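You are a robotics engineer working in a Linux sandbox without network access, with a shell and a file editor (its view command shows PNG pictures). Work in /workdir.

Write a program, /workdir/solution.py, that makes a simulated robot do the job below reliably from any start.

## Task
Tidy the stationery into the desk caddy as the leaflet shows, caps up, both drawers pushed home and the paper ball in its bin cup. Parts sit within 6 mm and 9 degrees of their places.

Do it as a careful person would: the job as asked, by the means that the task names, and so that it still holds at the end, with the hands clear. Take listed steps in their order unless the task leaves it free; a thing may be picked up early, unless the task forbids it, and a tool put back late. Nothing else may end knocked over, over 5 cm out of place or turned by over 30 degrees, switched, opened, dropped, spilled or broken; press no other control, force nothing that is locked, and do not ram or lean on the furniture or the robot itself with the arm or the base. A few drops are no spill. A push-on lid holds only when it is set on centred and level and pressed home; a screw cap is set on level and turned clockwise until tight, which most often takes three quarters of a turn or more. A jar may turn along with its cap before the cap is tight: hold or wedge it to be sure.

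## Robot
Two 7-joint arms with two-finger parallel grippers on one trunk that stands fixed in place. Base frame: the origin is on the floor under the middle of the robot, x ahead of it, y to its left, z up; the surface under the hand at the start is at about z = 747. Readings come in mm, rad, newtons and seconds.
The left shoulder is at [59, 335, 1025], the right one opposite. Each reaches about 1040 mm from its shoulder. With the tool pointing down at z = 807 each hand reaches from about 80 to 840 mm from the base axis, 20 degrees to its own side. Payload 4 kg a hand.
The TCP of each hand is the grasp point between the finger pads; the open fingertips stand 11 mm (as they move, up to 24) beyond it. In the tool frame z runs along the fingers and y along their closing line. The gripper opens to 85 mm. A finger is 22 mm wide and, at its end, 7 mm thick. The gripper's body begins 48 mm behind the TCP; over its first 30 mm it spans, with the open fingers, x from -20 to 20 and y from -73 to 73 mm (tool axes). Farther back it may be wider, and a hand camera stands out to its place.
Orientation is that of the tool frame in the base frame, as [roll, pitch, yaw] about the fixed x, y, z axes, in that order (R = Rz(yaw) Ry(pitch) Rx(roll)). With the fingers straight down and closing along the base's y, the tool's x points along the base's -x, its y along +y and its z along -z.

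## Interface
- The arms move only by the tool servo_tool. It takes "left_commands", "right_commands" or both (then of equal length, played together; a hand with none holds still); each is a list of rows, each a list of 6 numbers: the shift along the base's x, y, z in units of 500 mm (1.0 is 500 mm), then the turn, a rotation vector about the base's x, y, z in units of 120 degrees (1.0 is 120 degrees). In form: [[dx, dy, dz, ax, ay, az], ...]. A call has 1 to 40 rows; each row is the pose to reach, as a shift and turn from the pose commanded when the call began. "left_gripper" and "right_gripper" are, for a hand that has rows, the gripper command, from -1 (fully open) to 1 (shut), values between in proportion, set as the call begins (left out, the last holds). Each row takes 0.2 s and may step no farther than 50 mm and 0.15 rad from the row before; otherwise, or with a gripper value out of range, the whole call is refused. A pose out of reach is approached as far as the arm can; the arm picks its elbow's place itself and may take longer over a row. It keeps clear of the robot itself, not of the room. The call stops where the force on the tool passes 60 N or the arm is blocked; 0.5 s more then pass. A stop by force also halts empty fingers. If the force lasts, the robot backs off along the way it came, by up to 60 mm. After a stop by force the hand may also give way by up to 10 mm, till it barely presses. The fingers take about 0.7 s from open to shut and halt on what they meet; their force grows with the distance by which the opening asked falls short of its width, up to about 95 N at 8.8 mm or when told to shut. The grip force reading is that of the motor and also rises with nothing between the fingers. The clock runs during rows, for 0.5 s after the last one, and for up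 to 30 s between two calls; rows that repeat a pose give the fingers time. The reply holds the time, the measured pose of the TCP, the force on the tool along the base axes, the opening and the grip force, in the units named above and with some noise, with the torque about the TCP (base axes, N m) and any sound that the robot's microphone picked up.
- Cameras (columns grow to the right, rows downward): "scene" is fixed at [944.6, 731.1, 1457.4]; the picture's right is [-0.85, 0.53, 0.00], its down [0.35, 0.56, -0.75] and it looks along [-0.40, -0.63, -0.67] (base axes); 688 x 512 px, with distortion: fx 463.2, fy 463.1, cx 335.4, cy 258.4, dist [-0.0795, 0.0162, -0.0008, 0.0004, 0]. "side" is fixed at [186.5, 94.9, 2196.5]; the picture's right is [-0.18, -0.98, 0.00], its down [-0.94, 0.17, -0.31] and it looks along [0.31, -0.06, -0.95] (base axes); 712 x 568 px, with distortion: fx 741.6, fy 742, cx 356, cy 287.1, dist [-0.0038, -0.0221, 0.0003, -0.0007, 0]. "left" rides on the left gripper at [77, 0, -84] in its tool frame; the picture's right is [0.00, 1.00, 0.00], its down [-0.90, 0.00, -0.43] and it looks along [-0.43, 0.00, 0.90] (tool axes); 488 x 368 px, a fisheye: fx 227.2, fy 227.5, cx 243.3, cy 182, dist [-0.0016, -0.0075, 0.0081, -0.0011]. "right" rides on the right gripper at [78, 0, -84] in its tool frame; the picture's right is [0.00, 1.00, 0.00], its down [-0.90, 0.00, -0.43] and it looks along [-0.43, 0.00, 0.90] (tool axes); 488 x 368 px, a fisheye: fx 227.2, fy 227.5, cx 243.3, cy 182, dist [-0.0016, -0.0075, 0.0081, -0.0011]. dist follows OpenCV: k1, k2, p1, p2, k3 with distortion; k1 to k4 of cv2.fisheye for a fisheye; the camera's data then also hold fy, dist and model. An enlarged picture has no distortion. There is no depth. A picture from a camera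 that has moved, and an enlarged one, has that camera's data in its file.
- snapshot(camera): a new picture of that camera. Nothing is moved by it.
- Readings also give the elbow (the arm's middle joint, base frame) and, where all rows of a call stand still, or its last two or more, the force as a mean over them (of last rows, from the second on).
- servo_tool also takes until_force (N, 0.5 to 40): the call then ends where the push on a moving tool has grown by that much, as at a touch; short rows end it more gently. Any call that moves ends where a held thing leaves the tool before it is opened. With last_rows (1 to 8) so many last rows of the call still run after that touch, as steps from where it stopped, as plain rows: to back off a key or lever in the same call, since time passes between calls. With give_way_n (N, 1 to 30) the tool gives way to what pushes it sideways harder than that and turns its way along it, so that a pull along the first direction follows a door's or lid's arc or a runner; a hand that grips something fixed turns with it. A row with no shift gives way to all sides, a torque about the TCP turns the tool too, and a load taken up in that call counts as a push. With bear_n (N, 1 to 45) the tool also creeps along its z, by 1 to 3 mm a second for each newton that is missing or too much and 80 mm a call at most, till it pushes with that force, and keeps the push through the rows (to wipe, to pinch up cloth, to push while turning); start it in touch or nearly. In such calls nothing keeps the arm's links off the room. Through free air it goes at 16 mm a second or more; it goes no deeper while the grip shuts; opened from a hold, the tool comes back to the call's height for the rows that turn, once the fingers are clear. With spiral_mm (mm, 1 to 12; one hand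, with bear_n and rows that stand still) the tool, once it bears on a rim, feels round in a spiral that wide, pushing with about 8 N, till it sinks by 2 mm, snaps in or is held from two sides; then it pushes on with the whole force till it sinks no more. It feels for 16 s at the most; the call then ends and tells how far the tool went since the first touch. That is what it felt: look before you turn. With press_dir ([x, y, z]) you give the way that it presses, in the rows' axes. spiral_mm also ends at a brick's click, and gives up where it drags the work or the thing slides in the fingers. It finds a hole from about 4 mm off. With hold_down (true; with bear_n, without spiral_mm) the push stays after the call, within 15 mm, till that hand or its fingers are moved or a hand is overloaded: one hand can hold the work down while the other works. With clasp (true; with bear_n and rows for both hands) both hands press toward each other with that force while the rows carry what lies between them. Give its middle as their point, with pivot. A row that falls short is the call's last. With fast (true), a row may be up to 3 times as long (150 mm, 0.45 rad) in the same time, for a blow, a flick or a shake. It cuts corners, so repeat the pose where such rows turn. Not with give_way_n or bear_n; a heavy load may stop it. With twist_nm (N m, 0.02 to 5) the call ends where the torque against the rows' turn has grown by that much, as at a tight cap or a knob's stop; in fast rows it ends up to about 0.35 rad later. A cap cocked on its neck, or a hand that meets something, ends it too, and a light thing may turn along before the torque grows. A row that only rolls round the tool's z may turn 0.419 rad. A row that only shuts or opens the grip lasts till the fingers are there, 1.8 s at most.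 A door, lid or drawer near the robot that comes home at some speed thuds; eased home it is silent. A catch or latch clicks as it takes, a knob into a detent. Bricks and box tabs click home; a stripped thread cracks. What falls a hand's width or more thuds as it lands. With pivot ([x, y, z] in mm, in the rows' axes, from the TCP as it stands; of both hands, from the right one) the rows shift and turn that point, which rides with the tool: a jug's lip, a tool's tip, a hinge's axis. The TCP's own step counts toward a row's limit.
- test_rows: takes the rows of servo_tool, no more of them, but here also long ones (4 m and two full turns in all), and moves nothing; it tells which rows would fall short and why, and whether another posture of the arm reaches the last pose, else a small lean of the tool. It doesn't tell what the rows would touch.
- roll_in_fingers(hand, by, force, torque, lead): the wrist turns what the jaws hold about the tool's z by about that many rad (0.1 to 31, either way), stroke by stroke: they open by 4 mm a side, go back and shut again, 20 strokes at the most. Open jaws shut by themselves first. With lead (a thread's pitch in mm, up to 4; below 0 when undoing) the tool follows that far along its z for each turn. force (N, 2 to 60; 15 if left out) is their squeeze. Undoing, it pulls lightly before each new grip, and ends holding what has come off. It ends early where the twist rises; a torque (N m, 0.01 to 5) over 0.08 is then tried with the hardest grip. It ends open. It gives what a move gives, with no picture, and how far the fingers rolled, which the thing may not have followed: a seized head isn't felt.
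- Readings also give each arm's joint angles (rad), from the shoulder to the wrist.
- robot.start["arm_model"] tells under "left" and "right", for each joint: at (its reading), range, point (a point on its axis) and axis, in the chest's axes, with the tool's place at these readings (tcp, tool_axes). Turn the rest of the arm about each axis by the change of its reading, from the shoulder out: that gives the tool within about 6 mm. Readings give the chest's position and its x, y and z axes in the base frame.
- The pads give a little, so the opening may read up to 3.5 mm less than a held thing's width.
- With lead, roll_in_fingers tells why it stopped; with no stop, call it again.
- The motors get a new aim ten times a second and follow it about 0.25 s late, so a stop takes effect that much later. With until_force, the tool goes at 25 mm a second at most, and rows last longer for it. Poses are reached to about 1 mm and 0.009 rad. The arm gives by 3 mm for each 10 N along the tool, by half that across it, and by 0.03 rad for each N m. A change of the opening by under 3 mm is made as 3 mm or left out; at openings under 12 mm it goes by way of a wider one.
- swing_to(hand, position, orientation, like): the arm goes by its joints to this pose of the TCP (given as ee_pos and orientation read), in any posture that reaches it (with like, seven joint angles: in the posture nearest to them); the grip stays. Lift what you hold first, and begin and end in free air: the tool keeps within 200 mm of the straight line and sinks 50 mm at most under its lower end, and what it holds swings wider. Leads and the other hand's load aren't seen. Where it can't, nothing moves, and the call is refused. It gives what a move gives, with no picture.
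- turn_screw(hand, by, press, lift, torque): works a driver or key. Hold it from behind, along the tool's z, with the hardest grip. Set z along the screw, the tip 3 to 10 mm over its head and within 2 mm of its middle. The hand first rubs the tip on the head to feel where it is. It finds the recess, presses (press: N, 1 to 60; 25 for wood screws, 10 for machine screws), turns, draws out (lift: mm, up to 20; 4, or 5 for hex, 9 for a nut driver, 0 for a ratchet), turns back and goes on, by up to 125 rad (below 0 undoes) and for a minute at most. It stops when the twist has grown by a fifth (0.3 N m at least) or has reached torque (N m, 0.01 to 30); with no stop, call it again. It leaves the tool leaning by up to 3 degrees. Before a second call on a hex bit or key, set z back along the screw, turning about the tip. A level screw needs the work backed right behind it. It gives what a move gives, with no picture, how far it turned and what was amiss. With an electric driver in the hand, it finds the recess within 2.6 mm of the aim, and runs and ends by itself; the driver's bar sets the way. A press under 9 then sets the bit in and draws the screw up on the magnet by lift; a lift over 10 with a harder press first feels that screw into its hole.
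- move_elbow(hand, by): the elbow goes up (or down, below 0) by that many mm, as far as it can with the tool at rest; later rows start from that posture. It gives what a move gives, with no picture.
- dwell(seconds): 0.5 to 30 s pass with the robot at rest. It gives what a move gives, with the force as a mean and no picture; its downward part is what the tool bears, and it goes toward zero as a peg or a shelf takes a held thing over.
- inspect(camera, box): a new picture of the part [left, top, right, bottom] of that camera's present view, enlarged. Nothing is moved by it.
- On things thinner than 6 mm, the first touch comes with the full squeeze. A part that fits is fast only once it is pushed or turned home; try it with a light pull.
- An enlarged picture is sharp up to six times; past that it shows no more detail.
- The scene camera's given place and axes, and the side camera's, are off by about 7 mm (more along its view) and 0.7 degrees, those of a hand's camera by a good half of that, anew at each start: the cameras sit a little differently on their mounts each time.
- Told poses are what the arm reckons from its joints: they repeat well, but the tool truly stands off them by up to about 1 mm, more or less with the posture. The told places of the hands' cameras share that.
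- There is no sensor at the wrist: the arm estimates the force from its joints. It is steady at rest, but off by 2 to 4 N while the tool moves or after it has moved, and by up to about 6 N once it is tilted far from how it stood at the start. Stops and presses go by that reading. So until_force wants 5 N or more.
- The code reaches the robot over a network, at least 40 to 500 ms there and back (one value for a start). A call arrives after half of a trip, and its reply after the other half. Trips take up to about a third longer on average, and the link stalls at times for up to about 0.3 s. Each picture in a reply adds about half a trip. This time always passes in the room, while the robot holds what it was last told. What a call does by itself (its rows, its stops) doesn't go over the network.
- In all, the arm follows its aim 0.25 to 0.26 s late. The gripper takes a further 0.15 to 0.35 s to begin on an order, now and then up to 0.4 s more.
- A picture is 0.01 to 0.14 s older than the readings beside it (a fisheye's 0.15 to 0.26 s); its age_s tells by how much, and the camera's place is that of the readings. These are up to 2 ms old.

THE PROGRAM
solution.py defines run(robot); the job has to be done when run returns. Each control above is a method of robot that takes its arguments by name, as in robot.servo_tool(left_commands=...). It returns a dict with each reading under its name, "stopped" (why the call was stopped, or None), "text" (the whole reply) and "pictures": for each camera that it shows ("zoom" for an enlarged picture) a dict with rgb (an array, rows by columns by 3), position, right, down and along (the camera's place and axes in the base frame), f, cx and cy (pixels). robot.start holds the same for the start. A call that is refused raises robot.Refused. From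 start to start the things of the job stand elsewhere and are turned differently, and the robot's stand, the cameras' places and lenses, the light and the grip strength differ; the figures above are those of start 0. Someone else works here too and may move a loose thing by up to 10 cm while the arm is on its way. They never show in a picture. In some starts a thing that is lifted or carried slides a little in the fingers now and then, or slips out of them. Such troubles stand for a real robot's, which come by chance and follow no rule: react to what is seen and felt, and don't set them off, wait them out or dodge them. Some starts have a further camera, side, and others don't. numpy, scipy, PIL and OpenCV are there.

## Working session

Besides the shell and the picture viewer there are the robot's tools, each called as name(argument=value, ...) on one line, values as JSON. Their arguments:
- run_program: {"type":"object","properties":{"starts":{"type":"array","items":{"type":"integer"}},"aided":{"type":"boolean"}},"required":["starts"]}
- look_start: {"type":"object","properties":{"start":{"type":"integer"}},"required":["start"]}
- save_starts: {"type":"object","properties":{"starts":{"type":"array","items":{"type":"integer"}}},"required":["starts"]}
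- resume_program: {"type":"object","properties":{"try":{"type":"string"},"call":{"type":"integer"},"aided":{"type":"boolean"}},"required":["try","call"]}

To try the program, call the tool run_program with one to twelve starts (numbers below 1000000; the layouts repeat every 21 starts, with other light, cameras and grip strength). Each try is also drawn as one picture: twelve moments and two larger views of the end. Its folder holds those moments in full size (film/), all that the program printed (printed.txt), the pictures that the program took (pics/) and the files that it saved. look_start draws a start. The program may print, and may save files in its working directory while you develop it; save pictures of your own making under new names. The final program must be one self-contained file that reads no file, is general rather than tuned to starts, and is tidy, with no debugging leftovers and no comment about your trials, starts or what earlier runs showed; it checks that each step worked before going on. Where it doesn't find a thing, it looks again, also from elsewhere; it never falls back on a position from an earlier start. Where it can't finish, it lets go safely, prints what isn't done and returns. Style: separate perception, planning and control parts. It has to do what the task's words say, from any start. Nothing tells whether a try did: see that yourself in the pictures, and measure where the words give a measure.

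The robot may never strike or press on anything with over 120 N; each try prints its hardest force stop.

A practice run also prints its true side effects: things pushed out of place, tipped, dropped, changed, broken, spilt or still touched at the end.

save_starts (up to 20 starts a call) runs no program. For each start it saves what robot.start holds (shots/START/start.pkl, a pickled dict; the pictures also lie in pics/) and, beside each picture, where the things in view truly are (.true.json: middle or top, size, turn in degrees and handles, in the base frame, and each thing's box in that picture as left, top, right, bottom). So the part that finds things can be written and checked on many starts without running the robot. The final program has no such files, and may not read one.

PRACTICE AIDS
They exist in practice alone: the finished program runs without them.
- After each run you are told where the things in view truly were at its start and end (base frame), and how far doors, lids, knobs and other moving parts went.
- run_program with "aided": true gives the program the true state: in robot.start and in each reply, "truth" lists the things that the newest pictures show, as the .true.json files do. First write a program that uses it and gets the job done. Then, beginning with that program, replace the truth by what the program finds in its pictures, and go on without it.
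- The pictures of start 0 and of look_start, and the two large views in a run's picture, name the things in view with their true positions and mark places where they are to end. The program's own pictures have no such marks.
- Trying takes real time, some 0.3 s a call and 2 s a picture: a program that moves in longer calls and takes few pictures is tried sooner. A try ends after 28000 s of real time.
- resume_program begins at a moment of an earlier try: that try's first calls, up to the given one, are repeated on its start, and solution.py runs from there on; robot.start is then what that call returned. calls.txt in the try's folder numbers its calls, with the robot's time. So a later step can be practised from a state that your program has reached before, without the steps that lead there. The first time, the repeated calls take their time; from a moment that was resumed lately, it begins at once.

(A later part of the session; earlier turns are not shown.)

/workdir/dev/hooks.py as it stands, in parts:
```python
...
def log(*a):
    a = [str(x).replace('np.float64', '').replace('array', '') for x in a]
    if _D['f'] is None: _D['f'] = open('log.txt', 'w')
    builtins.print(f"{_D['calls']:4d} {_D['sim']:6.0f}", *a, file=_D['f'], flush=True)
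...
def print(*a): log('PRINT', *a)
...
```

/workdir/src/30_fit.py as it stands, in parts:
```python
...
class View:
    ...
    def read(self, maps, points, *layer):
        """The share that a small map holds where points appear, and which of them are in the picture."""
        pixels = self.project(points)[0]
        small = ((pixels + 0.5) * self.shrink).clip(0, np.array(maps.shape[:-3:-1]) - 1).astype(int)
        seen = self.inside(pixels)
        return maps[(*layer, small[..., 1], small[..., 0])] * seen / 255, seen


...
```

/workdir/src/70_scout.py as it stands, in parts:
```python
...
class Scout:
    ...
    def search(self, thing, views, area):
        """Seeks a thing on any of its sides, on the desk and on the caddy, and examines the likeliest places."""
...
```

```bash
cd /workdir/runs && for d in 017_*; do echo "== $d"; grep -E 'SETBACK|REFUSED|JAM|NOT HOME|HAUL|END|blocker|search|Trace|PRINT (Not|All|Giv)|SOUND' $d/log.txt | cut -c1-220; done
```

```text
== 017_start63
 234    461 SETBACK black drawer the black drawer slipped out of the fingers | err [48.78 12.46 11.77] dyaw 53 tilt 0
 242    474 search  black drawer [((0.46), ([572., -55., 747.])), ((0.43), ([589., -52., 747.]))] 
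 379    718    SOUND heard crack
 382    722 SETBACK staple box the staple box slipped out of the fingers | err [ 1.56  0.62 -5.41] dyaw -1 tilt 1
 388    732 search  staple box [] 
 388    732 search  staple box [] 
 388    732 search  staple box [((0.81), ([695., -33., 791.])), ((0.81), ([695., -33., 810.]))] 
 990   1804 PRINT All parts are in the caddy.
 990   1804 END 389 MB rt 1464 cpu 118
== 017_start65
 143    299 blocker correction fluid | err [ 1.17 -1.34  0.14] dyaw -160 tilt 0
 161    339 SETBACK grey drawer the correction fluid isn't where it was | err [ 0.2  -0.59 -1.34] dyaw 0 tilt 0
 179    368 blocker correction fluid | err [ 0.02 -0.48  0.35] dyaw -161 tilt 0
 480    904 SETBACK punch the punch slipped out of the fingers | err [77.82  0.09 27.08] dyaw -14 tilt 0
 485    909 search  punch [((0.89), ([793., 189., 747.])), ((0.51), ([806., 196., 746.]))] 
 716   1309 SETBACK correction fluid the correction fluid isn't where it was | err [-0.09  0.1  -0.22] dyaw -160 tilt 0
 783   1420 REFUSED it found no way there; nothing moved left [638.1277575439041, 128.8253137569891, 835.0402811680433] [-0.34  0.91 -0.5   1.87  1.41 -0.41  0.77] {'left': ([-0.39,  0.81, -0.54,  1.85,  1.05,  0.07,  1.
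1049   1882 PRINT All parts are in the caddy.
1049   1882 END 395 MB rt 1485 cpu 129
== 017_start66
 114    244 search  correction fluid [((0.52), ([874., -23., 740.])), ((0.35), ([920., 173., 740.]))] 
 116    244 search  correction fluid [((0.57), ([906., 427., 753.])), ((0.48), ([906., 445., 752.]))] 
 120    244 search  correction fluid [((0.33), ([789., -47., 796.])), ((0.28), ([786., -88., 796.]))] 
 120    244 search  correction fluid [((0.36), ([784., -72., 803.])), ((0.34), ([790., -31., 803.]))] 
 120    244 search  correction fluid [((0.3), ([631.,  13., 758.])), ((0.24), ([ 698., -188.,  746.]))] 
 120    244 search  correction fluid [((0.36), ([784., -72., 803.])), ((0.35), ([920., 173., 740.])), ((0.34), ([790., -31., 803.]))] 
 144    304 search  paper ball [((0.47), ([591., 152., 742.])), ((0.46), ([905., 440., 741.]))] 
 153    320 search  paper ball [] 
 153    320 search  paper ball [((0.31), ([ 664., -159.,  785.])), ((0.3), ([ 665., -138.,  784.]))] 
 153    320 search  paper ball [((0.28), ([ 662., -142.,  793.])), ((0.28), ([ 660., -160.,  793.]))] 
 153    320 search  paper ball [((0.2), ([ 729., -196.,  748.])), ((0.03), ([ 686., -157.,  747.]))] 
 153    320 search  paper ball [((0.31), ([ 664., -159.,  785.])), ((0.3), ([ 665., -138.,  784.])), ((0.28), ([ 662., -142.,  793.]))] 
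 296    570 JAM  0.0 
 309    585 JAM  -0.8 
 465    873 SETBACK punch the punch isn't where it was | err [-48.28 -26.28   0.19] dyaw 1 tilt 0
 728   1343 search  correction fluid [((0.55), ([874., -23., 740.])), ((0.38), ([914., 363., 741.]))] 
 896   1647 search  paper ball [((0.53), ([905., 441., 741.])), ((0.45), ([ 519., -241.,  740.]))] 
 921   1699 HAUL caddy [0. 0. 0. 0. 0. 0.] | err [ 0.62 -0.66 -1.95] dyaw 0 tilt 0 s 1.0293/1.028 foot 741.0
 921   1699 SETBACK paper ball the caddy stands well, but a part can't be got into it | err [387.62 670.36  -2.75] dyaw 128 tilt 0
 936   1726 HAUL caddy [0. 0. 0. 0. 0. 0.] | err [ 0.77 -0.78 -1.69] dyaw 0 tilt 0 s 1.0293/1.028 foot 741.0
 936   1726 SETBACK paper ball the caddy stands well, but a part can't be got into it | err [388.84 671.83  -2.9 ] dyaw 128 tilt 0
 951   1754 HAUL caddy [0. 0. 0. 0. 0. 0.] | err [ 0.68 -0.77 -1.5 ] dyaw 0 tilt 0 s 1.0293/1.028 foot 741.0
 951   1754 SETBACK paper ball the caddy stands well, but a part can't be got into it | err [392.59 674.87  -3.23] dyaw 127 tilt 0
 967   1785 HAUL caddy [0. 0. 0. 0. 0. 0.] | err [ 0.45 -0.8  -1.77] dyaw 0 tilt 0 s 1.0293/1.028 foot 741.0
 967   1785 SETBACK paper ball the caddy stands well, but a part can't be got into it | err [392.33 673.99  -2.9 ] dyaw 126 tilt 0
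 982   1813 HAUL caddy [0. 0. 0. 0. 0. 0.] | err [ 0.77 -0.56 -1.58] dyaw 0 tilt 0 s 1.0293/1.028 foot 741.0
 982   1813 SETBACK paper ball the caddy stands well, but a part can't be got into it | err [392.25 674.01  -2.48] dyaw 125 tilt 0
 997   1844 HAUL caddy [0. 0. 0. 0. 0. 0.] | err [ 0.55 -0.76 -1.71] dyaw 0 tilt 0 s 1.0293/1.028 foot 741.0
 997   1844 SETBACK paper ball the caddy stands well, but a part can't be got into it | err [392.15 673.66  -1.91] dyaw 124 tilt 0
1012   1874 HAUL caddy [0. 0. 0. 0. 0. 0.] | err [ 0.6 -0.7 -1.7] dyaw 0 tilt 0 s 1.0293/1.028 foot 741.0
1012   1874 SETBACK paper ball the caddy stands well, but a part can't be got into it | err [391.5  673.41  -1.47] dyaw 123 tilt 0
1172   2165 HAUL caddy [0. 0. 0. 0. 0. 0.] | err [ 1.25  0.39 -0.88] dyaw 0 tilt 0 s 1.0293/1.028 foot 741.0
1172   2165 SETBACK paper ball the caddy stands well, but a part can't be got into it | err [391.27 675.52  -0.56] dyaw 123 tilt 0
1188   2195 HAUL caddy [0. 0. 0. 0. 0. 0.] | err [ 1.14  0.2  -0.75] dyaw 0 tilt 0 s 1.0293/1.028 foot 741.0
1188   2195 SETBACK paper ball the caddy stands well, but a part can't be got into it | err [387.24 671.26  -0.5 ] dyaw 110 tilt 0
1204   2225 HAUL caddy [0. 0. 0. 0. 0. 0.] | err [ 1.32  0.28 -0.87] dyaw 0 tilt 0 s 1.0293/1.028 foot 741.0
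1204   2225 SETBACK paper ball the caddy stands well, but a part can't be got into it | err [387.59 671.35  -0.66] dyaw 108 tilt 0
1220   2256 HAUL caddy [0. 0. 0. 0. 0. 0.] | err [ 1.22 -0.08 -0.83] dyaw 0 tilt 0 s 1.0293/1.028 foot 741.0
1220   2256 SETBACK paper ball the caddy stands well, but a part can't be got into it | err [387.17 671.34  -0.81] dyaw 105 tilt 0
1234   2281 HAUL caddy [0. 0. 0. 0. 0. 0.] | err [ 1.29  0.03 -0.77] dyaw 0 tilt 0 s 1.0293/1.028 foot 741.0
1234   2281 SETBACK paper ball the caddy stands well, but a part can't be got into it | err [389.18 670.52   0.31] dyaw 85 tilt 0
1250   2311 HAUL caddy [0. 0. 0. 0. 0. 0.] | err [ 0.96  0.03 -0.59] dyaw 0 tilt 0 s 1.0293/1.028 foot 741.0
1250   2311 SETBACK paper ball the caddy stands well, but a part can't be got into it | err [386.75 670.99   0.09] dyaw 85 tilt 0
1264   2337 HAUL caddy [0. 0. 0. 0. 0. 0.] | err [ 1.16 -0.01 -0.78] dyaw 0 tilt 0 s 1.0293/1.028 foot 741.0
1264   2337 SETBACK paper ball the caddy stands well, but a part can't be got into it | err [389.16 670.26   0.99] dyaw 85 tilt 0
1294   2389 PRINT Not done: paper ball
1294   2389 END 399 MB rt 1802 cpu 170
== 017_start67
 223    410 blocker punch | err [-0.51 -0.29 -0.91] dyaw -0 tilt 0
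 353    616 JAM  -2.2 
 981   1551 PRINT All parts are in the caddy.
 981   1551 END 397 MB rt 1288 cpu 117
== 017_start69
 173    362 SETBACK grey drawer the fingers didn't close on the part as they should | err [ 2.69  0.13 -0.25] dyaw -1 tilt 0
 185    379 search  grey drawer [((0.72), ([601., 112., 757.])), ((0.71), ([586., 106., 759.]))] 
 275    532 blocker paste stick | err [ 1.86  0.43 -2.12] dyaw 127 tilt 0
 967   1801 PRINT All parts are in the caddy.
 967   1801 END 391 MB rt 1399 cpu 111
== 017_start79
 162    309 HAUL caddy [-140.  -80.    0.    0.    0.    0.] | err [-0.61 -0.17 -0.26] dyaw -0 tilt 1 s 0.9842/0.991 foot 754.0
 162    309 blocker black drawer | err [ 0.14  0.04 -0.04] dyaw 0 tilt 0
 193    364 blocker correction fluid | err [-0.19 -0.92 -1.16] dyaw 93 tilt 0
 208    394 SETBACK grey drawer the correction fluid isn't where it was | err [ 0.69  0.37 -0.69] dyaw 0 tilt 0
 228    421 HAUL caddy [-140.  -80.    0.    0.    0.    0.] | err [-0.57 -0.67 -0.57] dyaw -0 tilt 1 s 0.9842/0.991 foot 754.0
 228    421 blocker correction fluid | err [-1.59 -0.26 -1.02] dyaw 92 tilt 0
 238    438 SETBACK grey drawer the correction fluid isn't where it was | err [0.64 0.12 0.37] dyaw 0 tilt 0
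 269    483 HAUL caddy [-140.  -80.    0.    0.    0.    0.] | err [-1.1  -0.36 -0.24] dyaw -0 tilt 1 s 0.9842/0.991 foot 754.0
 269    483 blocker correction fluid | err [-0.26  0.43 -0.57] dyaw 91 tilt 0
 280    500 SETBACK grey drawer the correction fluid isn't where it was | err [ 0.48 -0.48 -1.36] dyaw 0 tilt 0
 296    523 HAUL caddy [-140.  -80.    0.    0.    0.    0.] | err [-0.72 -0.05 -0.42] dyaw -0 tilt 1 s 0.9842/0.991 foot 754.0
 296    523 blocker correction fluid | err [-0.03  0.26 -0.32] dyaw 95 tilt 0
 307    539 SETBACK grey drawer the correction fluid isn't where it was | err [ 0.44 -0.37 -1.17] dyaw 0 tilt 0
 327    566 HAUL caddy [-140.  -80.    0.    0.    0.    0.] | err [-0.68 -0.46 -0.39] dyaw -0 tilt 1 s 0.9842/0.991 foot 754.0
 327    566 blocker correction fluid | err [-0.04  0.63 -0.22] dyaw 92 tilt 0
 337    583 SETBACK grey drawer the correction fluid isn't where it was | err [0.61 0.1  0.4 ] dyaw 0 tilt 0
 357    610 HAUL caddy [-140.  -80.    0.    0.    0.    0.] | err [-0.74 -0.48 -0.41] dyaw -0 tilt 1 s 0.9842/0.991 foot 754.0
 357    610 blocker correction fluid | err [ 0.71  1.09 -1.17] dyaw 77 tilt 0
 367    626 SETBACK grey drawer the correction fluid isn't where it was | err [ 0.58 -0.12  0.25] dyaw 0 tilt 0
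 387    654 HAUL caddy [-140.  -80.    0.    0.    0.    0.] | err [-0.54 -0.58 -0.4 ] dyaw -0 tilt 1 s 0.9842/0.991 foot 754.0
 387    654 blocker correction fluid | err [ 0.87  1.11 -1.01] dyaw 81 tilt 0
 397    670 SETBACK grey drawer the correction fluid isn't where it was | err [0.31 1.1  0.43] dyaw 0 tilt 0
 412    694 SETBACK black drawer the black drawer isn't where it was | err [-51.35  52.31   0.43] dyaw -0 tilt 0
 425    715 search  black drawer [((0.59), ([479.,  45., 755.])), ((0.57), ([464.,  53., 755.]))] 
 883   1456 HAUL caddy [-140.  -80.    0.    0.    0.    0.] | err [-1.3  -1.62 -0.22] dyaw -1 tilt 1 s 0.9842/0.991 foot 754.0
 911   1498 HAULED caddy [-4.94  8.82 -0.69  0.09  0.41  4.94] | err [ 0.27 -1.32  0.36] dyaw 0 tilt 0 s 0.9842/0.991 foot 754.0
1290   2134 PRINT All parts are in the caddy.
1290   2134 END 394 MB rt 1669 cpu 145
```

```bash
cd /workdir/runs && awk '$1>=340 && $1<=392' 017_start63/log.txt | cut -c1-200
```

```text
 341    644    swing l [567.  403.  846.5] qerr 0.01 perr 0.6 16.5 
 342    649    swing l [546.6 425.2 850.8] qerr 0.01 perr 1.1 16.4 
 343    652    swing l [593.3 432.7 906.3] qerr 0.03 perr 0.7 16.8 
 345    653 examine staple box False [(0.86)] | err [ 0.23 -0.02  0.31] dyaw 0 tilt 0
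 346    653 glance tape 0.8 1.7 0.1 | err [ 0.2  -0.37 -2.12] dyaw 177 tilt 0
 347    653 glance correction fluid 0.8 2.3 0.0 | err [ 1.23  0.18 -1.22] dyaw 164 tilt 0
 348    653 glance paper ball 0.65 3.2 0.0 | err [-0.69  0.64 -1.72] dyaw 86 tilt 0
 348    653 plan staple box 1.3 l30/w52@[631. 418. 775.] > l30/w52@[693. -23. 816.]out0 rt 562
 349    658    line  l 1 [0. 0. 0.] [593.3 433.4 907.3] F [-1.4, 0.6, 0.6] w 61.9 0.0 61.5 
 350    660    swing l [538.4 501.  847.2] qerr 0.03 perr 0.6 0.1 
 351    663    swing l [565.7 509.6 829.6] qerr 0.01 perr 0.4 0.1 
 352    666    swing l [607.2 405.1 822.9] qerr 0.03 perr 0.5 0.1 
 354    667 glance staple box 0.92 1.5 0.0 | err [ 0.23 -0.02  0.31] dyaw 0 tilt 0
 355    671    line  l 15 [ 23.71  13.73 -48.96] [631.3 419.  773. ] F [1.2, 0.4, 0.8] w 61.9 0.0  
 356    673    line  l 1 [0. 0. 0.] [631.2 418.7 773.3] F [1.4, 0.5, 1.5] w 51.1 3.9 48.5 
 357    674    line  l 1 [0. 0. 0.] [631.3 418.9 773.5] F [1.2, 0.4, 1.4] w 49.6 7.9 45.5 
 358    676    line  l 5 [ 0.3  -0.02 45.11] [631.1 418.4 818.4] F [1.4, 0.8, -0.7] w 49.6 8.3  
 360    677 held staple box 0.74 [ 2.71  1.44 -1.48  0.29 -0.56  0.07] False | err [ 2.15  1.56 -1.45] dyaw 0 tilt 0
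 360    677 plan staple box 0.6 l29/w52@[693. -20. 818.]out0 rt 575
 361    682    swing l [665.2 387.  819.4] qerr 0.02 perr 0.2 8.0 
 362    685    swing l [692.5 313.4 822.9] qerr 0.03 perr 0.4 8.0 
 363    688    swing l [716.1 201.  840.4] qerr 0.01 perr 0.2 8.8 
 364    692    swing l [733.   60.4 886.8] qerr 0.01 perr 0.5 7.7 
 365    693    swing l [692.4 -21.  846.2] qerr 0.04 perr 0.7 8.2 
 366    694    line  l 1 [ 0.12  0.17 -9.92] [692.9 -20.7 837. ] F [1.0, 1.2, 2.2] w 49.6 8.4  
 369    699    swing r [ 395.7 -354.  1044.2] qerr 0.0 perr 0.2 0.0 
 370    702    swing r [ 500.8 -259.6  978. ] qerr 0.02 perr 0.1 0.0 
 371    706    swing r [ 581.1 -189.2  912.4] qerr 0.05 perr 0.4 0.0 
 372    709    swing r [ 656.7 -166.2  878.6] qerr 0.05 perr 0.5 0.1 
 374    710 held staple box 0.73 [ 0.93  2.73  1.25  1.1   0.24 -0.44] 0.75 | err [ 2.05  0.56 -0.71] dyaw -0 tilt 1
 375    712    line  l 4 [ -0.68  -2.16 -12.79] [692.2 -22.6 823. ] F [-0.4, 1.1, 0.4] w 49.6 8.1  
 378    714 held staple box 0.76 [ 0.25 -0.06  0.75 -0.02 -0.17  0.17] 0.75 | err [ 1.65  0.28 -0.77] dyaw -1 tilt 1
 378    714 miss  2.9 [ 0.06 -0.25  7.33 -0.13 -0.03  0.13] 
 379    718    line  l 6 [ 0.01  0.25 -7.89] [692.4 -22.5 818.6] F [-0.2, 1.4, 6.1] w 46.7 4.2  
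 379    718    SOUND heard crack
 380    719    line  l 2 [-0.23  0.1  -2.91] [692.4 -22.6 818.3] F [-1.2, 1.2, 7.0] w 43.5 8.0  
 381    721    line  l 2 [-0.23  0.2  -2.61] [692.  -22.  818.5] F [-0.7, -0.4, 2.6] w 46.7 0.0  stopped in row 2 (left hand): the force on the tool changed by as much as was asked; the commanded pose
 382    722    line  l 1 [0. 0. 0.] [692.6 -22.3 817.6] F [0.4, -0.3, 1.9] w 61.6 0.0 61.5 
 382    722 SETBACK staple box the staple box slipped out of the fingers | err [ 1.56  0.62 -5.41] dyaw -1 tilt 1
 382    722 PRINT Setback: the staple box slipped out of the fingers
 383    724    line  l 6 [ 0.6 -0.3 79.1] [693.  -22.3 897.6] F [0.1, -0.5, 1.6] w 61.6 0.1  
 384    728    swing l [650.6 -18.7 970. ] qerr 0.01 perr 0.7 0.1 
 385    731    swing l [ 618.4    7.8 1055.3] qerr 0.01 perr 0.4 0.0 
 388    732 search  staple box [] 
 388    732 search  staple box [] 
 388    732 search  staple box [((0.81), ([695., -33., 791.])), ((0.81), ([695., -33., 810.]))] 
 389    737    swing l [642.6   4.8 985.1] qerr 0.0 perr 0.6 0.1 
 390    740    swing l [694.8  25.  947.4] qerr 0.02 perr 0.6 0.0 
```

```bash
cd /workdir && cat src/22_kit.py
```

```text
CADDY_TOP, TRAY, FLOOR, FRONT = 51.4, 43.9, 6.0, -69.3
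CUP, PEG = (132.4, 19.3), (-27.8, -21.0)
POCKETS = {"punch": ((-86.25, 28.05), (-26.9, 66.3)), "memo block": ((-23.87, 28.05), (52.72, 66.3)),
           "stapler": ((-86.25, -7.45), (-61.44, 25.0))}
HOLES = {"correction fluid": ((-73.85, -43.0), 12.23), "paste stick": ((71.0, 47.1), 13.38),
         "orange marker": ((73.9, 0.0), 9.0), "green marker": ((73.9, -44.0), 9.0)}
BAYS = {"grey drawer": -29.73, "black drawer": 29.73}


def caddy_shape():
    """x runs toward the bin cup; the drawers open toward -y."""
    shape, half = Shape(), np.array([89.3, -FRONT])
    shape.solid(np.r_[-half, 0], np.r_[half, TRAY])
    for low, high in ((-half, (-58, half[1])), ((58, FRONT), half), ((-58, 25), (58, half[1])), ((-58, FRONT), (58, -66))):
        shape.solid(np.r_[low, TRAY], np.r_[high, CADDY_TOP])
    for out, along in ((EX, EY), (-EX, EY), (EY, EX), (-EY, EX)):
        side, run = out * np.r_[half, 0], along * np.r_[half - 4, 0]
        shape.line(side - run, side + run, -EZ, out)
        top = side - 1.2 * out + (CADDY_TOP - 1.2) * EZ
        shape.line(top - run, top + run, EZ, out, 1.2)
    for a, b in itertools.product((-1, 1), repeat=2):
        corner = (half - 4) * (a, b)
        shape.line(np.r_[corner, 4], np.r_[corner, 49], a * EX, b * EY, 4.0)
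    for low, high in [*POCKETS.values(), ((-58, -66), (58, 25))]:
        shape.rim(np.r_[low, CADDY_TOP], np.r_[high, CADDY_TOP], EZ)
    shape.rim((-58, -66, TRAY), (58, 25, TRAY), EZ, 1)
    shape.field((-55, -62, TRAY), (55, 20, TRAY), EZ, "dark")
    for x in (-74, 74):
        shape.field((x - 10, -62, CADDY_TOP), (x + 10, 62, CADDY_TOP), EZ, "dark")
    for centre, radius in HOLES.values():
        shape.ring(np.r_[centre, CADDY_TOP], radius, 1, -1)
    for x in BAYS.values():
        shape.rim((x - 28.23, FRONT, 5.3), (x + 28.23, FRONT, 40.75), -EY)
    shape.ring(np.r_[PEG, 56.25], 8.53, 1, 0)
    shape.ring(np.r_[PEG, 53.4], 11.43, 1, 1)
    shape.post(PEG, 10.0, TRAY, 56.25)
    shape.rim((12.5, -48.8, 48.5), (47.0, 6.8, 48.5), EZ)
    shape.ring(np.r_[CUP, 94.3], 41.4, 1, 1, 2.0)
    shape.ring(np.r_[CUP, 1.0], 40.0, -1, 1)
    for spin in turn(EZ, np.radians(np.arange(0, 360, 30))):
        shape.solids += Solids(frame(spin, np.r_[CUP, 48] + 40.3 * spin[:, 0]), (1.7, 11.3, 48.2), [False])
    return shape


def drawer_shape(colour):
    """The knob points to -y."""
    shape = Shape()
    shape.box((-27.1, -37, 0), (27.1, 53.7, 34), fillet=0.3)
    shape.solids = Solids()
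    for low, high in (((-27.1, -37, 0), (27.1, 53.7, 2)), ((-27.1, -37, 0), (27.1, -34.9, 34)),
                      ((-27.1, 51.4, 0), (27.1, 53.7, 34)), ((-27.1, -37, 0), (-24.9, 53.7, 34)),
                      ((24.9, -37, 0), (27.1, 53.7, 34))):
        shape.solid(low, high)
    shape.centre = np.array([0, 8.35, 17])
    shape.rim((-24.9, -35.1, 34), (24.9, 51.3, 34), EZ)
    shape.box((-4.65, -53.5, 8.2), (4.65, -36, 28.6), colour, 1.1)
    for x, z, face in ((27.1, 0, EX), (-27.1, 0, -EX)):
        shape.field((x, -35, 3), (x, 52, 31), face, colour)
    for y, face in ((-37, -EY), (53.7, EY)):
        shape.field((-25, y, 3), (25, y, 31), face, colour)
    for z, face in ((0, -EZ), (2, EZ)):
        shape.field((-24, -34, z), (24, 50, z), face, colour)
    return shape


def punch_shape():
    """The sole is at z = 0, the lever's rod toward +y."""
    shape = Shape()
    shape.box((-49.4, -27.8, 0), (49.4, 27.8, 5), "blue", 1.5)
    shape.solid((-47, -22, 4), (47, 24, 9))
    shape.box((-50, -22.2, 9), (-45.9, 25.9, 30), None, 1.3)
    shape.box((45.9, -22.2, 9), (50, 25.9, 30), None, 1.3)
    shape.box((-49.3, -27.1, 28.5), (49.3, 21.2, 35), None, 2.0)
    shape.edges = shape.edges[(np.abs(shape.edges[:, 0]) > 31) | (shape.edges[:, 1] < 15) | (shape.edges[:, 2] < 20)]
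    shape.field((-47, -25, 35), (47, -6, 35), EZ, "blue")
    shape.line((-31.3, -4.4, 34.6), (31.3, -4.4, 34.6), EZ, EY)
    for side in (-1, 1):
        shape.field((side * 50, -20, 11), (side * 50, 23, 28), side * EX, "blue")
        shape.line((side * 31.3, -4.4, 34.6), (side * 31.3, 19, 34.6), EZ, -side * EX)
        shape.line((-side * 30, 19, 28), (side * 30, 19, 28), 0 * EX, 0 * EX, 1.7)
    shape.solids.halves[-1, 1], shape.solids.poses[-1, 1, 3] = 11.35, -15.75
    shape.solid((-49.3, -4.4, 28.5), (-31.3, 21.2, 35))
    shape.solid((31.3, -4.4, 28.5), (49.3, 21.2, 35))
    shape.solid((-32, 18.3, 27.3), (32, 19.7, 28.7))
    shape.bulk = block(*shape.solids.bounds())
    return shape


def stapler_shape():
    """The sole is at z = 0, the hinge toward +x."""
    shape = Shape()
    shape.box((-46.7, -10.35, 0), (46.7, 10.35, 5.8), "red", 1.8)
    shape.box((-46.8, -10.35, 18.3), (46.8, 10.35, 28.4), "red", 3.0)
    shape.box((23.3, -10.3, 4.5), (46.9, 10.3, 21), None, 1.1)
    shape.box((-43, -7.4, 13), (24, 7.4, 21), None, 0.3)
    for side in (-1, 1):
        for x in (26, 39):
            shape.field((x, side * 10.3, 7), (x + 5, side * 10.3, 17), side * EY, "red hinge")
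        shape.field((-42, side * 7.4, 13.5), (20, side * 7.4, 16), side * EY, "steel")
    shape.bulk = block(*shape.solids.bounds())
    return shape


def block_shape(half_x, half_y, height, colour):
    shape = Shape()
    shape.box((-half_x, -half_y, 0), (half_x, half_y, height), colour, 0.2)
    return shape


def tape_shape():
    shape = Shape()
    shape.cylinder(23.95, 0, 15.3, "beige", 0.3)
    for face, z in ((-1, 0), (1, 15.3)):
        shape.ring((0, 0, z), 12.16, face, -1)
        shape.disc((0, 0, z), 19, face, "beige")
    return shape


def paste_shape():
    shape = Shape()
    shape.cylinder(12.35, 0, 94, None, 1.3)
    shape.sleeve((0, 0), 12.35, 0, 14, "pink")
    shape.sleeve((0, 0), 12.35, 62, 94, "pink")
    shape.disc((0, 0, 94), 7, 1, "pink")
    shape.disc((0, 0, 0), 7, -1, "pink")
    return shape


def fluid_shape():
    shape = Shape(2.0)
    shape.cylinder(11.5, 0, 41, None, 1.5, ends=(-1,))
    shape.cylinder(6.9, 46, 71.2, "pale", 0.7)
    shape.post((0, 0), 8, 41, 46)
    shape.sleeve((0, 0), 11.5, 37, 41, "pale")
    shape.disc((0, 0, 71.2), 4, 1, "pale")
    return shape


def marker_shape(colour):
    """The cap is the upper part."""
    shape = Shape()
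    shape.cylinder(7.95, 0, 82, None, 1.5, ends=(-1,))
    shape.cylinder(8.4, 83, 126.7, None, 2.5, ends=(1,))
    shape.sleeve((0, 0), 7.95, 2, 36, colour)
    shape.sleeve((0, 0), 8.4, 88, 124, colour)
    shape.sleeve((0, 0), 7.95, 81.8, 83.1, "band")
    for z in (80.5, 84.4):
        shape.ring((0, 0, z), 7.95, 0, 1)
    return shape


def ball_shape():
    shape = Shape(slack=1.8)
    shape.sphere(np.array([0, 0, 16.0]), 16.5, "crumpled")
    return shape


ROUND = 24
ANY_SIDE = (EZ, -EZ, EX, -EX, EY, -EY)
ON_END = np.array([-EZ, -EX, EY]).T


@dataclass(eq=False)
class Kind:
    """What is known of a part, and where the leaflet puts it."""
    name: str
    shape: Shape
    seat: np.ndarray = None      # its pose in the caddy
    depth: float = 0.0           # how far it goes into the caddy
    pinches: tuple = ()          # closing axes, each with the box of the part that the pads may bear on
    ups: tuple = (EZ,)           # its axes that can point up while it rests, the usual one first
    steady: int = 1              # so many of those are fit to set it down on
    turns: int = 1               # so many turns about its z look alike
    squeeze: float = 2.0         # how far under its width the jaws are told to go
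    way: np.ndarray = field(default_factory=lambda: EZ)    # out of its seat
    outs: tuple = (0,)           # how far short of its seat it may be let go
    leeway: float = 4.0          # how far from its seat it may lie in the end

    @property
    def slides(self):
        return self.way[2] == 0

    @property
    def twins(self):
        return frame(turn(EZ, np.arange(self.turns) * 2 * np.pi / self.turns))


def leaflet_steps():
    """The parts in the order of the leaflet's steps."""
    whole = ((-200,) * 3, (200,) * 3)
    flat = ((EX, whole), (EY, whole), (EZ, whole))
    across = flat[:1]

    def in_pocket(name, shape, rotation=np.eye(3)):
        low, high = shape.solids.placed(frame(rotation)).bounds()
        seat = frame(rotation, np.r_[np.mean(POCKETS[name], 0) - (low + high)[:2] / 2, FLOOR - low[2]])
        return name, shape, seat, CADDY_TOP - FLOOR

    def in_hole(name, shape):
        return name, shape, frame(None, np.r_[HOLES[name][0], FLOOR]), CADDY_TOP - FLOOR

    def drawer(name, colour):
        front = ((-30, -60, 0), (30, -34, 40))
        return Kind(name, drawer_shape(colour), frame(None, (BAYS[name], -28.7, 5.9)), 94.3,
                    ((EX, whole), (EY, front)), ANY_SIDE, 4, way=-EY, outs=(6, 40), leeway=1.6)

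    def marker(colour):
        return Kind(*in_hole(colour + " marker", marker_shape(colour)), across, (EY, EZ), 1, ROUND)

    return [
        [drawer("grey drawer", "grey"), drawer("black drawer", "dark")],
        [Kind("staple box", block_shape(16.3, 26.8, 19.1, "teal"), frame(None, (29.75, -21.0, TRAY)), 4.6,
              flat, ANY_SIDE, 6, 2, 3.0),
         Kind("tape", tape_shape(), frame(None, np.r_[PEG, TRAY]), 12.4, across, (EZ, EY), 1, ROUND, 4.0)],
        [Kind(*in_pocket("punch", punch_shape(), ON_END), flat[1:], ANY_SIDE, 4, squeeze=3.0),
         Kind(*in_pocket("memo block", block_shape(36.3, 17.2, 72.8, "yellow")), flat, ANY_SIDE, 6, 2, 2.5),
         Kind(*in_hole("paste stick", paste_shape()), across, (EZ, EY), 2, ROUND)],
        [Kind(*in_hole("correction fluid", fluid_shape()), across, (EZ, EY), 2, ROUND),
         Kind(*in_pocket("stapler", stapler_shape(), ON_END), flat[1:], (EZ, EY, -EY, -EX, -EZ), 4, squeeze=2.5)],
        [Kind("paper ball", ball_shape(), frame(None, np.r_[CUP, 4.0]), 92.3,
              ((EX, ((-20, -4, 12), (20, 4, 20))),), (EZ,), 1, ROUND, 6.0, outs=(40, 55, 70), leeway=30.0),
         marker("orange"), marker("green")]]


class Unknown:
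    """A pose and a size that fits to the pictures may change."""

    def __init__(self, pose=None, scale=1.0):
        self.pose = np.eye(4) if pose is None else np.array(pose)
        self.scale = scale


class Thing(Unknown):
    """The caddy or one of the parts, as the robot believes it to be."""

    def __init__(self, kind, pose=None, scale=1.0):
        super().__init__(pose, scale)
        self.kind, self.shape = kind, kind.shape
        self.known = pose is not None
        self.oriented = False    # it is settled which way round it lies
        self.strayed = False     # it has left its pose, and is likely somewhere near
        self.stowed = None       # its pose in the caddy's frame, once it is in its place

    @property
    def seated(self):
        return self.stowed is not None

    def lose(self):
        self.known, self.oriented, self.strayed, self.stowed = False, False, True, None

    def solids(self, grow=0.0):
        return self.shape.solids.placed(self.pose, self.scale, grow)

    def screen(self, grow):
        return self.shape.screen.placed(self.pose, self.scale, grow)

    @property
    def middle(self):
        return apply(self.pose, [self.shape.centre * self.scale])[0]

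    @property
    def radius(self):
        low, high = self.shape.solids.bounds()
        return np.linalg.norm(high - low) / 2 * self.scale

    def resting(self, up, yaws):
        """Its poses with that axis up and its middle over the origin of a level top, at each of the yaws."""
        tipped = frame(aligning(up, EZ))
        bottom = self.shape.solids.placed(tipped, self.scale).bounds()[0][2]
        middle = apply(tipped, [self.shape.centre * self.scale])[0]
        return frame(turn(EZ, yaws)) @ shifted(tipped, -np.r_[middle[:2], bottom])

    def skin(self, pose):
        return carried(pose, as_balls(self.shape.skin * self.scale, 1.0))

    def outside(self, margin=0.0):
        """Points on the box round it that a camera should see."""
        low, high = np.array(self.shape.solids.bounds()) * self.scale + [[-margin], [margin]]
        points = apply(self.pose, grid(*np.linspace(low, high, 3).T))
        points[:, 2] = np.maximum(points[:, 2], self.solids().bounds()[0][2] + 3)
        return points

    @property
    def broadside(self):
        """The level direction across its longest level extent."""
        extents = self.pose[:3, :3] * np.ptp(self.shape.solids.bounds(), axis=0)
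        return np.cross(EZ, extents[:, np.linalg.norm(extents[:2], axis=0).argmax()])

    def nearby(self):
        """Its pose, and those that are easily taken for it: shifted lengthwise, or after a half turn on the spot."""
        turned = frame(turn(EZ, np.pi), self.middle * (2, 2, 0)) @ self.pose
        if likeness_gap(self, self.pose, turned)[1] < 90:
            return [self.pose]
        lengthwise = unit(np.cross(EZ, self.broadside))
        return [shifted(pose, shift * lengthwise) for pose in (self.pose, turned) for shift in (0, -6, 6, -13, 13)]


class Desk:
    """All that the robot believes about the desk."""

    def __init__(self):
        self.level = 750.0
        self.caddy = Thing(Kind("caddy", caddy_shape()))
        self.steps = [[Thing(kind) for kind in step] for step in leaflet_steps()]
        self.parts = [part for step in self.steps for part in step]
        self.leaflet = Solids()
        self.unseen = block((640, -1500, 0), (2000, 1500, self.level + 300)) + block(
            (200, -1500, 0), (2000, 1500, self.level + 120))
        self.ground = np.zeros((0, 2))     # points that are known to lie over the desk's top

    def solids(self, *without, grow=0.0):
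        things = [thing for thing in [self.caddy, *self.parts] if thing.known and thing not in without]
        return sum((thing.solids(grow) for thing in things), self.leaflet)

    def obstacles(self, *without):
        """What the hands keep clear of: the things, the places where strayed ones may be, and the unseen room."""
        solids = self.solids(*without) + self.unseen
        for thing in [self.caddy, *self.parts]:
            if thing.strayed and not thing.known:
                middle, reach = thing.middle[:2], 100 + thing.radius
                solids += block(np.r_[middle - reach, 0], np.r_[middle + reach, self.level + 100], True)
        return solids

    def loose(self):
        return [part for part in self.parts if part.known and not part.seated]

    def seat(self, part, out=0.0):
        """Where the part belongs, or so far out of there."""
        kind, scale = part.kind, self.caddy.scale
        return self.caddy.pose @ frame(kind.seat[:3, :3], kind.seat[:3, 3] * scale + out * kind.way)

    def way(self, part):
        return self.caddy.pose[:3, :3] @ part.kind.way

    def offset(self, part):
        """How far a part is short of its seat and beside the way there (mm), and turned from it (degrees)."""
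        seat, way = self.seat(part), self.way(part)
        shift = part.middle - apply(seat, [part.shape.centre * part.scale])[0]
        return shift @ way, np.linalg.norm(np.cross(shift, way)), likeness_gap(part, part.pose, seat)[1]

    def at_home(self, part):
        out, beside, angle = self.offset(part)
        return -4 < out < part.kind.leeway and beside < max(part.kind.leeway, 4) and angle < 7 and part.known

    def in_bay(self, part):
        out, beside, angle = self.offset(part)
        return part.kind.slides and -4 < out < 60 and beside < 4 and angle < 7

    def settle(self, part):
        """Counts a part as put away, or no longer, by where it lies; gives whether it is."""
        part.stowed = inverse(self.caddy.pose) @ part.pose if self.at_home(part) else None
        return part.seated

    def follow_caddy(self):
        for part in self.parts:
            if part.seated:
                part.pose = self.caddy.pose @ part.stowed

    def mouth(self, part):
        """Points on the caddy round the opening that a part goes into."""
        middle = apply(self.seat(part), [part.shape.centre * part.scale])[0]
        x, y, _ = apply(inverse(self.caddy.pose), [middle])[0] / self.caddy.scale
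        if part.kind.slides:
            points = grid(x + np.array([-45, 0, 45]), [FRONT - 1], (3, 25, CADDY_TOP + 1))
        else:
            points = grid(x + np.array([-45, 0, 45]), y + np.array([-45, 0, 45]), [CADDY_TOP + 1])
        return apply(self.caddy.pose, points * self.caddy.scale)

    def footprint(self, pose):
        """The room that the caddy takes at a pose, with what the drawers need before it until they are in."""
        ahead = 20 if all(part.seated for part in self.parts if part.kind.slides) else 135
        solids = block((-90, FRONT, -10), (90, -FRONT, 100)) + block((-62, FRONT - ahead, -10), (62, FRONT, 100))
        solids += block(np.r_[np.subtract(CUP, 42), -10], np.r_[np.add(CUP, 42), 100], True)
        return solids.placed(pose, self.caddy.scale)

    def fence(self):
        """Keeps the hands over the part of the desk where the things lie; the room beyond isn't known."""
        things = [thing for thing in [self.caddy, *self.parts] if thing.known]
        self.ground = np.r_[self.ground, [thing.middle[:2] for thing in things]]
        low, high, top = self.ground.min(0), self.ground.max(0), self.level + 420
        far = max(high[0] + 130, self.caddy.middle[0] + 290, 930)
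        self.unseen = (block((far, -1500, 0), (2000, 1500, top)) + block((-500, -1500, 0), (170, 1500, top - 200))
                       + block((0, -1500, 0), (2000, min(low[1] - 210, -560), top))
                       + block((0, max(high[1] + 300, 620), 0), (2000, 1500, top)))
```

```bash
cd /workdir && cat > dev/closes.py <<'E'
import sys,re,glob
rows={}
for p in sorted(glob.glob('/workdir/runs/%s*/log.txt'%sys.argv[1])):
    L=open(p).read().splitlines(); name=None; plan=None
    for i,l in enumerate(L):
        m=re.match(r'\s*\d+\s+\d+ plan (.*?) [\d.inf]+ (\S+?)@\[(.*?)\]',l)
        if m: name,plan,z=m.group(1),m.group(2),m.group(3).split()[-1]
        m=re.search(r'line  \w 1 \[0. 0. 0.\].* w ([\d.]+) ([\d.]+) ([\d.]+)',l)
        if m and name and float(m.group(2))>0.8 and float(m.group(3))>0: rows.setdefault(name,[]).append(f"{p.split('start')[1][:-8]}:{plan} ask{m.group(3)} rd{m.group(1)} F{m.group(2)}")
for k,v in rows.items():
    if len(sys.argv)<3 or k in sys.argv[2:]: print(k); print('   '+' | '.join(v))
E
python3 dev/closes.py 017
```

```text
grey drawer
   63:l0/w52 ask50.1 rd53.2 F4.9 | 65:r15/w55 ask52.8 rd56.1 F15.1 | 66:r15/w56 ask53.8 rd56.9 F18.1 | 67:r0/w53 ask51.1 rd54.4 F25.8 | 69:r30/w52 ask49.9 rd53.2 F31.3 | 79:l15/w53 ask51.3 rd54.9 F18.5
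black drawer
   63:r15/w52 ask50.1 rd53.2 F5.0 | 63:r15/w52 ask50.1 rd53.2 F5.3 | 65:r15/w19 ask16.8 rd20.4 F26.0 | 66:r15/w56 ask53.8 rd56.9 F17.0 | 67:r0/w53 ask51.1 rd54.4 F26.4 | 69:r30/w52 ask49.9 rd53.7 F34.9 | 79:r0/w53 ask51.3 rd54.9 F17.6 | 79:l15/w18 ask16.3 rd20.1 F18.3
staple box
   63:l30/w52 ask48.5 rd51.1 F3.9 | 63:l30/w52 ask45.5 rd49.6 F7.9 | 65:l45/w33 ask30.0 rd32.7 F19.2 | 66:l30/w55 ask52.2 rd55.1 F14.3 | 67:r45/w32 ask28.9 rd32.0 F24.9 | 69:l30/w31 ask28.2 rd31.2 F30.7 | 79:r30/w53 ask49.8 rd52.7 F8.6
tape
   63:l15/w46 ask42.0 rd46.4 F19.4 | 65:l60/w48 ask44.4 rd48.3 F27.6 | 66:l15/w49 ask45.3 rd49.3 F24.3 | 67:l60/w47 ask42.9 rd45.6 F24.5 | 69:r60/w46 ask41.8 rd46.0 F40.0 | 79:l60/w47 ask43.1 rd46.8 F17.6
punch
   63:r45/w53 ask50.4 rd54.0 F5.3 | 63:l30/w53 ask50.4 rd53.6 F20.6 | 65:l15/w56 ask53.2 rd56.4 F26.1 | 65:l30/w56 ask53.2 rd56.4 F25.6 | 65:l30/w56 ask53.2 rd56.4 F25.4 | 65:r30/w56 ask53.2 rd56.7 F26.9 | 66:l45/w57 ask54.2 rd57.6 F15.9 | 66:l30/w57 ask54.2 rd57.2 F18.0 | 67:r0/w54 ask51.5 rd55.2 F34.7 | 67:r30/w54 ask51.5 rd55.2 F33.9 | 67:r30/w54 ask51.5 rd55.2 F34.9 | 69:l15/w53 ask50.2 rd53.9 F34.6 | 79:l45/w55 ask51.7 rd55.2 F18.0 | 79:r30/w34 ask31.4 rd34.4 F18.4
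memo block
   63:l30/w33 ask30.6 rd33.2 F4.8 | 65:r45/w35 ask32.3 rd34.8 F25.6 | 66:r15/w35 ask32.9 rd35.6 F18.4 | 66:r45/w35 ask32.9 rd35.6 F18.0 | 67:r30/w34 ask31.2 rd34.0 F26.6 | 69:r30/w33 ask30.4 rd33.7 F34.7 | 79:r30/w34 ask31.4 rd34.4 F18.3
paste stick
   63:r30/w24 ask21.7 rd23.6 F3.9 | 63:r30/w24 ask18.7 rd23.6 F19.0 | 65:r30/w25 ask23.0 rd25.2 F14.2 | 66:r30/w25 ask23.4 rd25.2 F17.8 | 67:r0/w24 ask22.2 rd24.4 F22.6 | 69:r30/w24 ask21.6 rd24.0 F22.0 | 69:r30/w24 ask21.6 rd23.5 F23.8 | 79:r30/w24 ask22.3 rd24.8 F19.1
correction fluid
   63:l0/w13 ask11.3 rd14.1 F5.6 | 65:l30/w23 ask21.2 rd23.1 F23.5 | 65:l30/w14 ask11.9 rd14.4 F16.3 | 66:r30/w14 ask12.1 rd14.8 F15.8 | 67:r15/w13 ask11.4 rd14.0 F15.6 | 69:r75/w13 ask11.2 rd14.1 F23.6 | 79:r60/w14 ask11.5 rd14.3 F18.4
stapler
   63:r45/w20 ask17.4 rd20.3 F5.1 | 63:l30/w20 ask17.4 rd20.3 F4.6 | 65:l15/w21 ask18.4 rd21.3 F18.2 | 65:r30/w21 ask18.4 rd21.6 F20.6 | 66:l15/w21 ask18.8 rd21.6 F18.2 | 66:l30/w21 ask18.8 rd21.6 F18.1 | 67:l0/w20 ask17.8 rd20.8 F25.8 | 67:r30/w20 ask17.8 rd20.8 F24.2 | 69:r45/w20 ask17.3 rd20.5 F32.4 | 79:l0/w20 ask17.9 rd20.8 F17.6 | 79:l45/w20 ask17.9 rd21.1 F17.6
paper ball
   63:r15/w32 ask25.7 rd28.3 F4.8 | 65:r15/w33 ask27.4 rd28.5 F3.2 | 65:r15/w33 ask24.4 rd26.1 F8.8 | 67:r15/w32 ask26.3 rd28.0 F16.4 | 69:r15/w32 ask25.5 rd26.8 F6.1 | 79:r0/w32 ask26.4 rd27.9 F8.2
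orange marker
   63:r0/w16 ask14.1 rd16.3 F3.4 | 63:r0/w16 ask11.1 rd16.3 F18.9 | 65:r0/w17 ask14.9 rd17.1 F12.2 | 66:r0/w17 ask15.2 rd17.6 F17.2 | 67:r0/w16 ask14.4 rd16.8 F22.7 | 69:r45/w15 ask13.2 rd15.6 F14.6 | 79:r0/w16 ask14.5 rd16.7 F18.3
green marker
   63:r0/w15 ask13.2 rd15.2 F3.4 | 63:r0/w15 ask10.2 rd15.2 F20.7 | 65:r0/w16 ask14.0 rd15.9 F22.2 | 66:r0/w16 ask14.3 rd16.6 F16.2 | 67:r1/w16 ask13.5 rd15.6 F12.7 | 69:r45/w15 ask13.2 rd15.6 F17.5 | 79:r0/w16 ask13.6 rd15.5 F18.5
```

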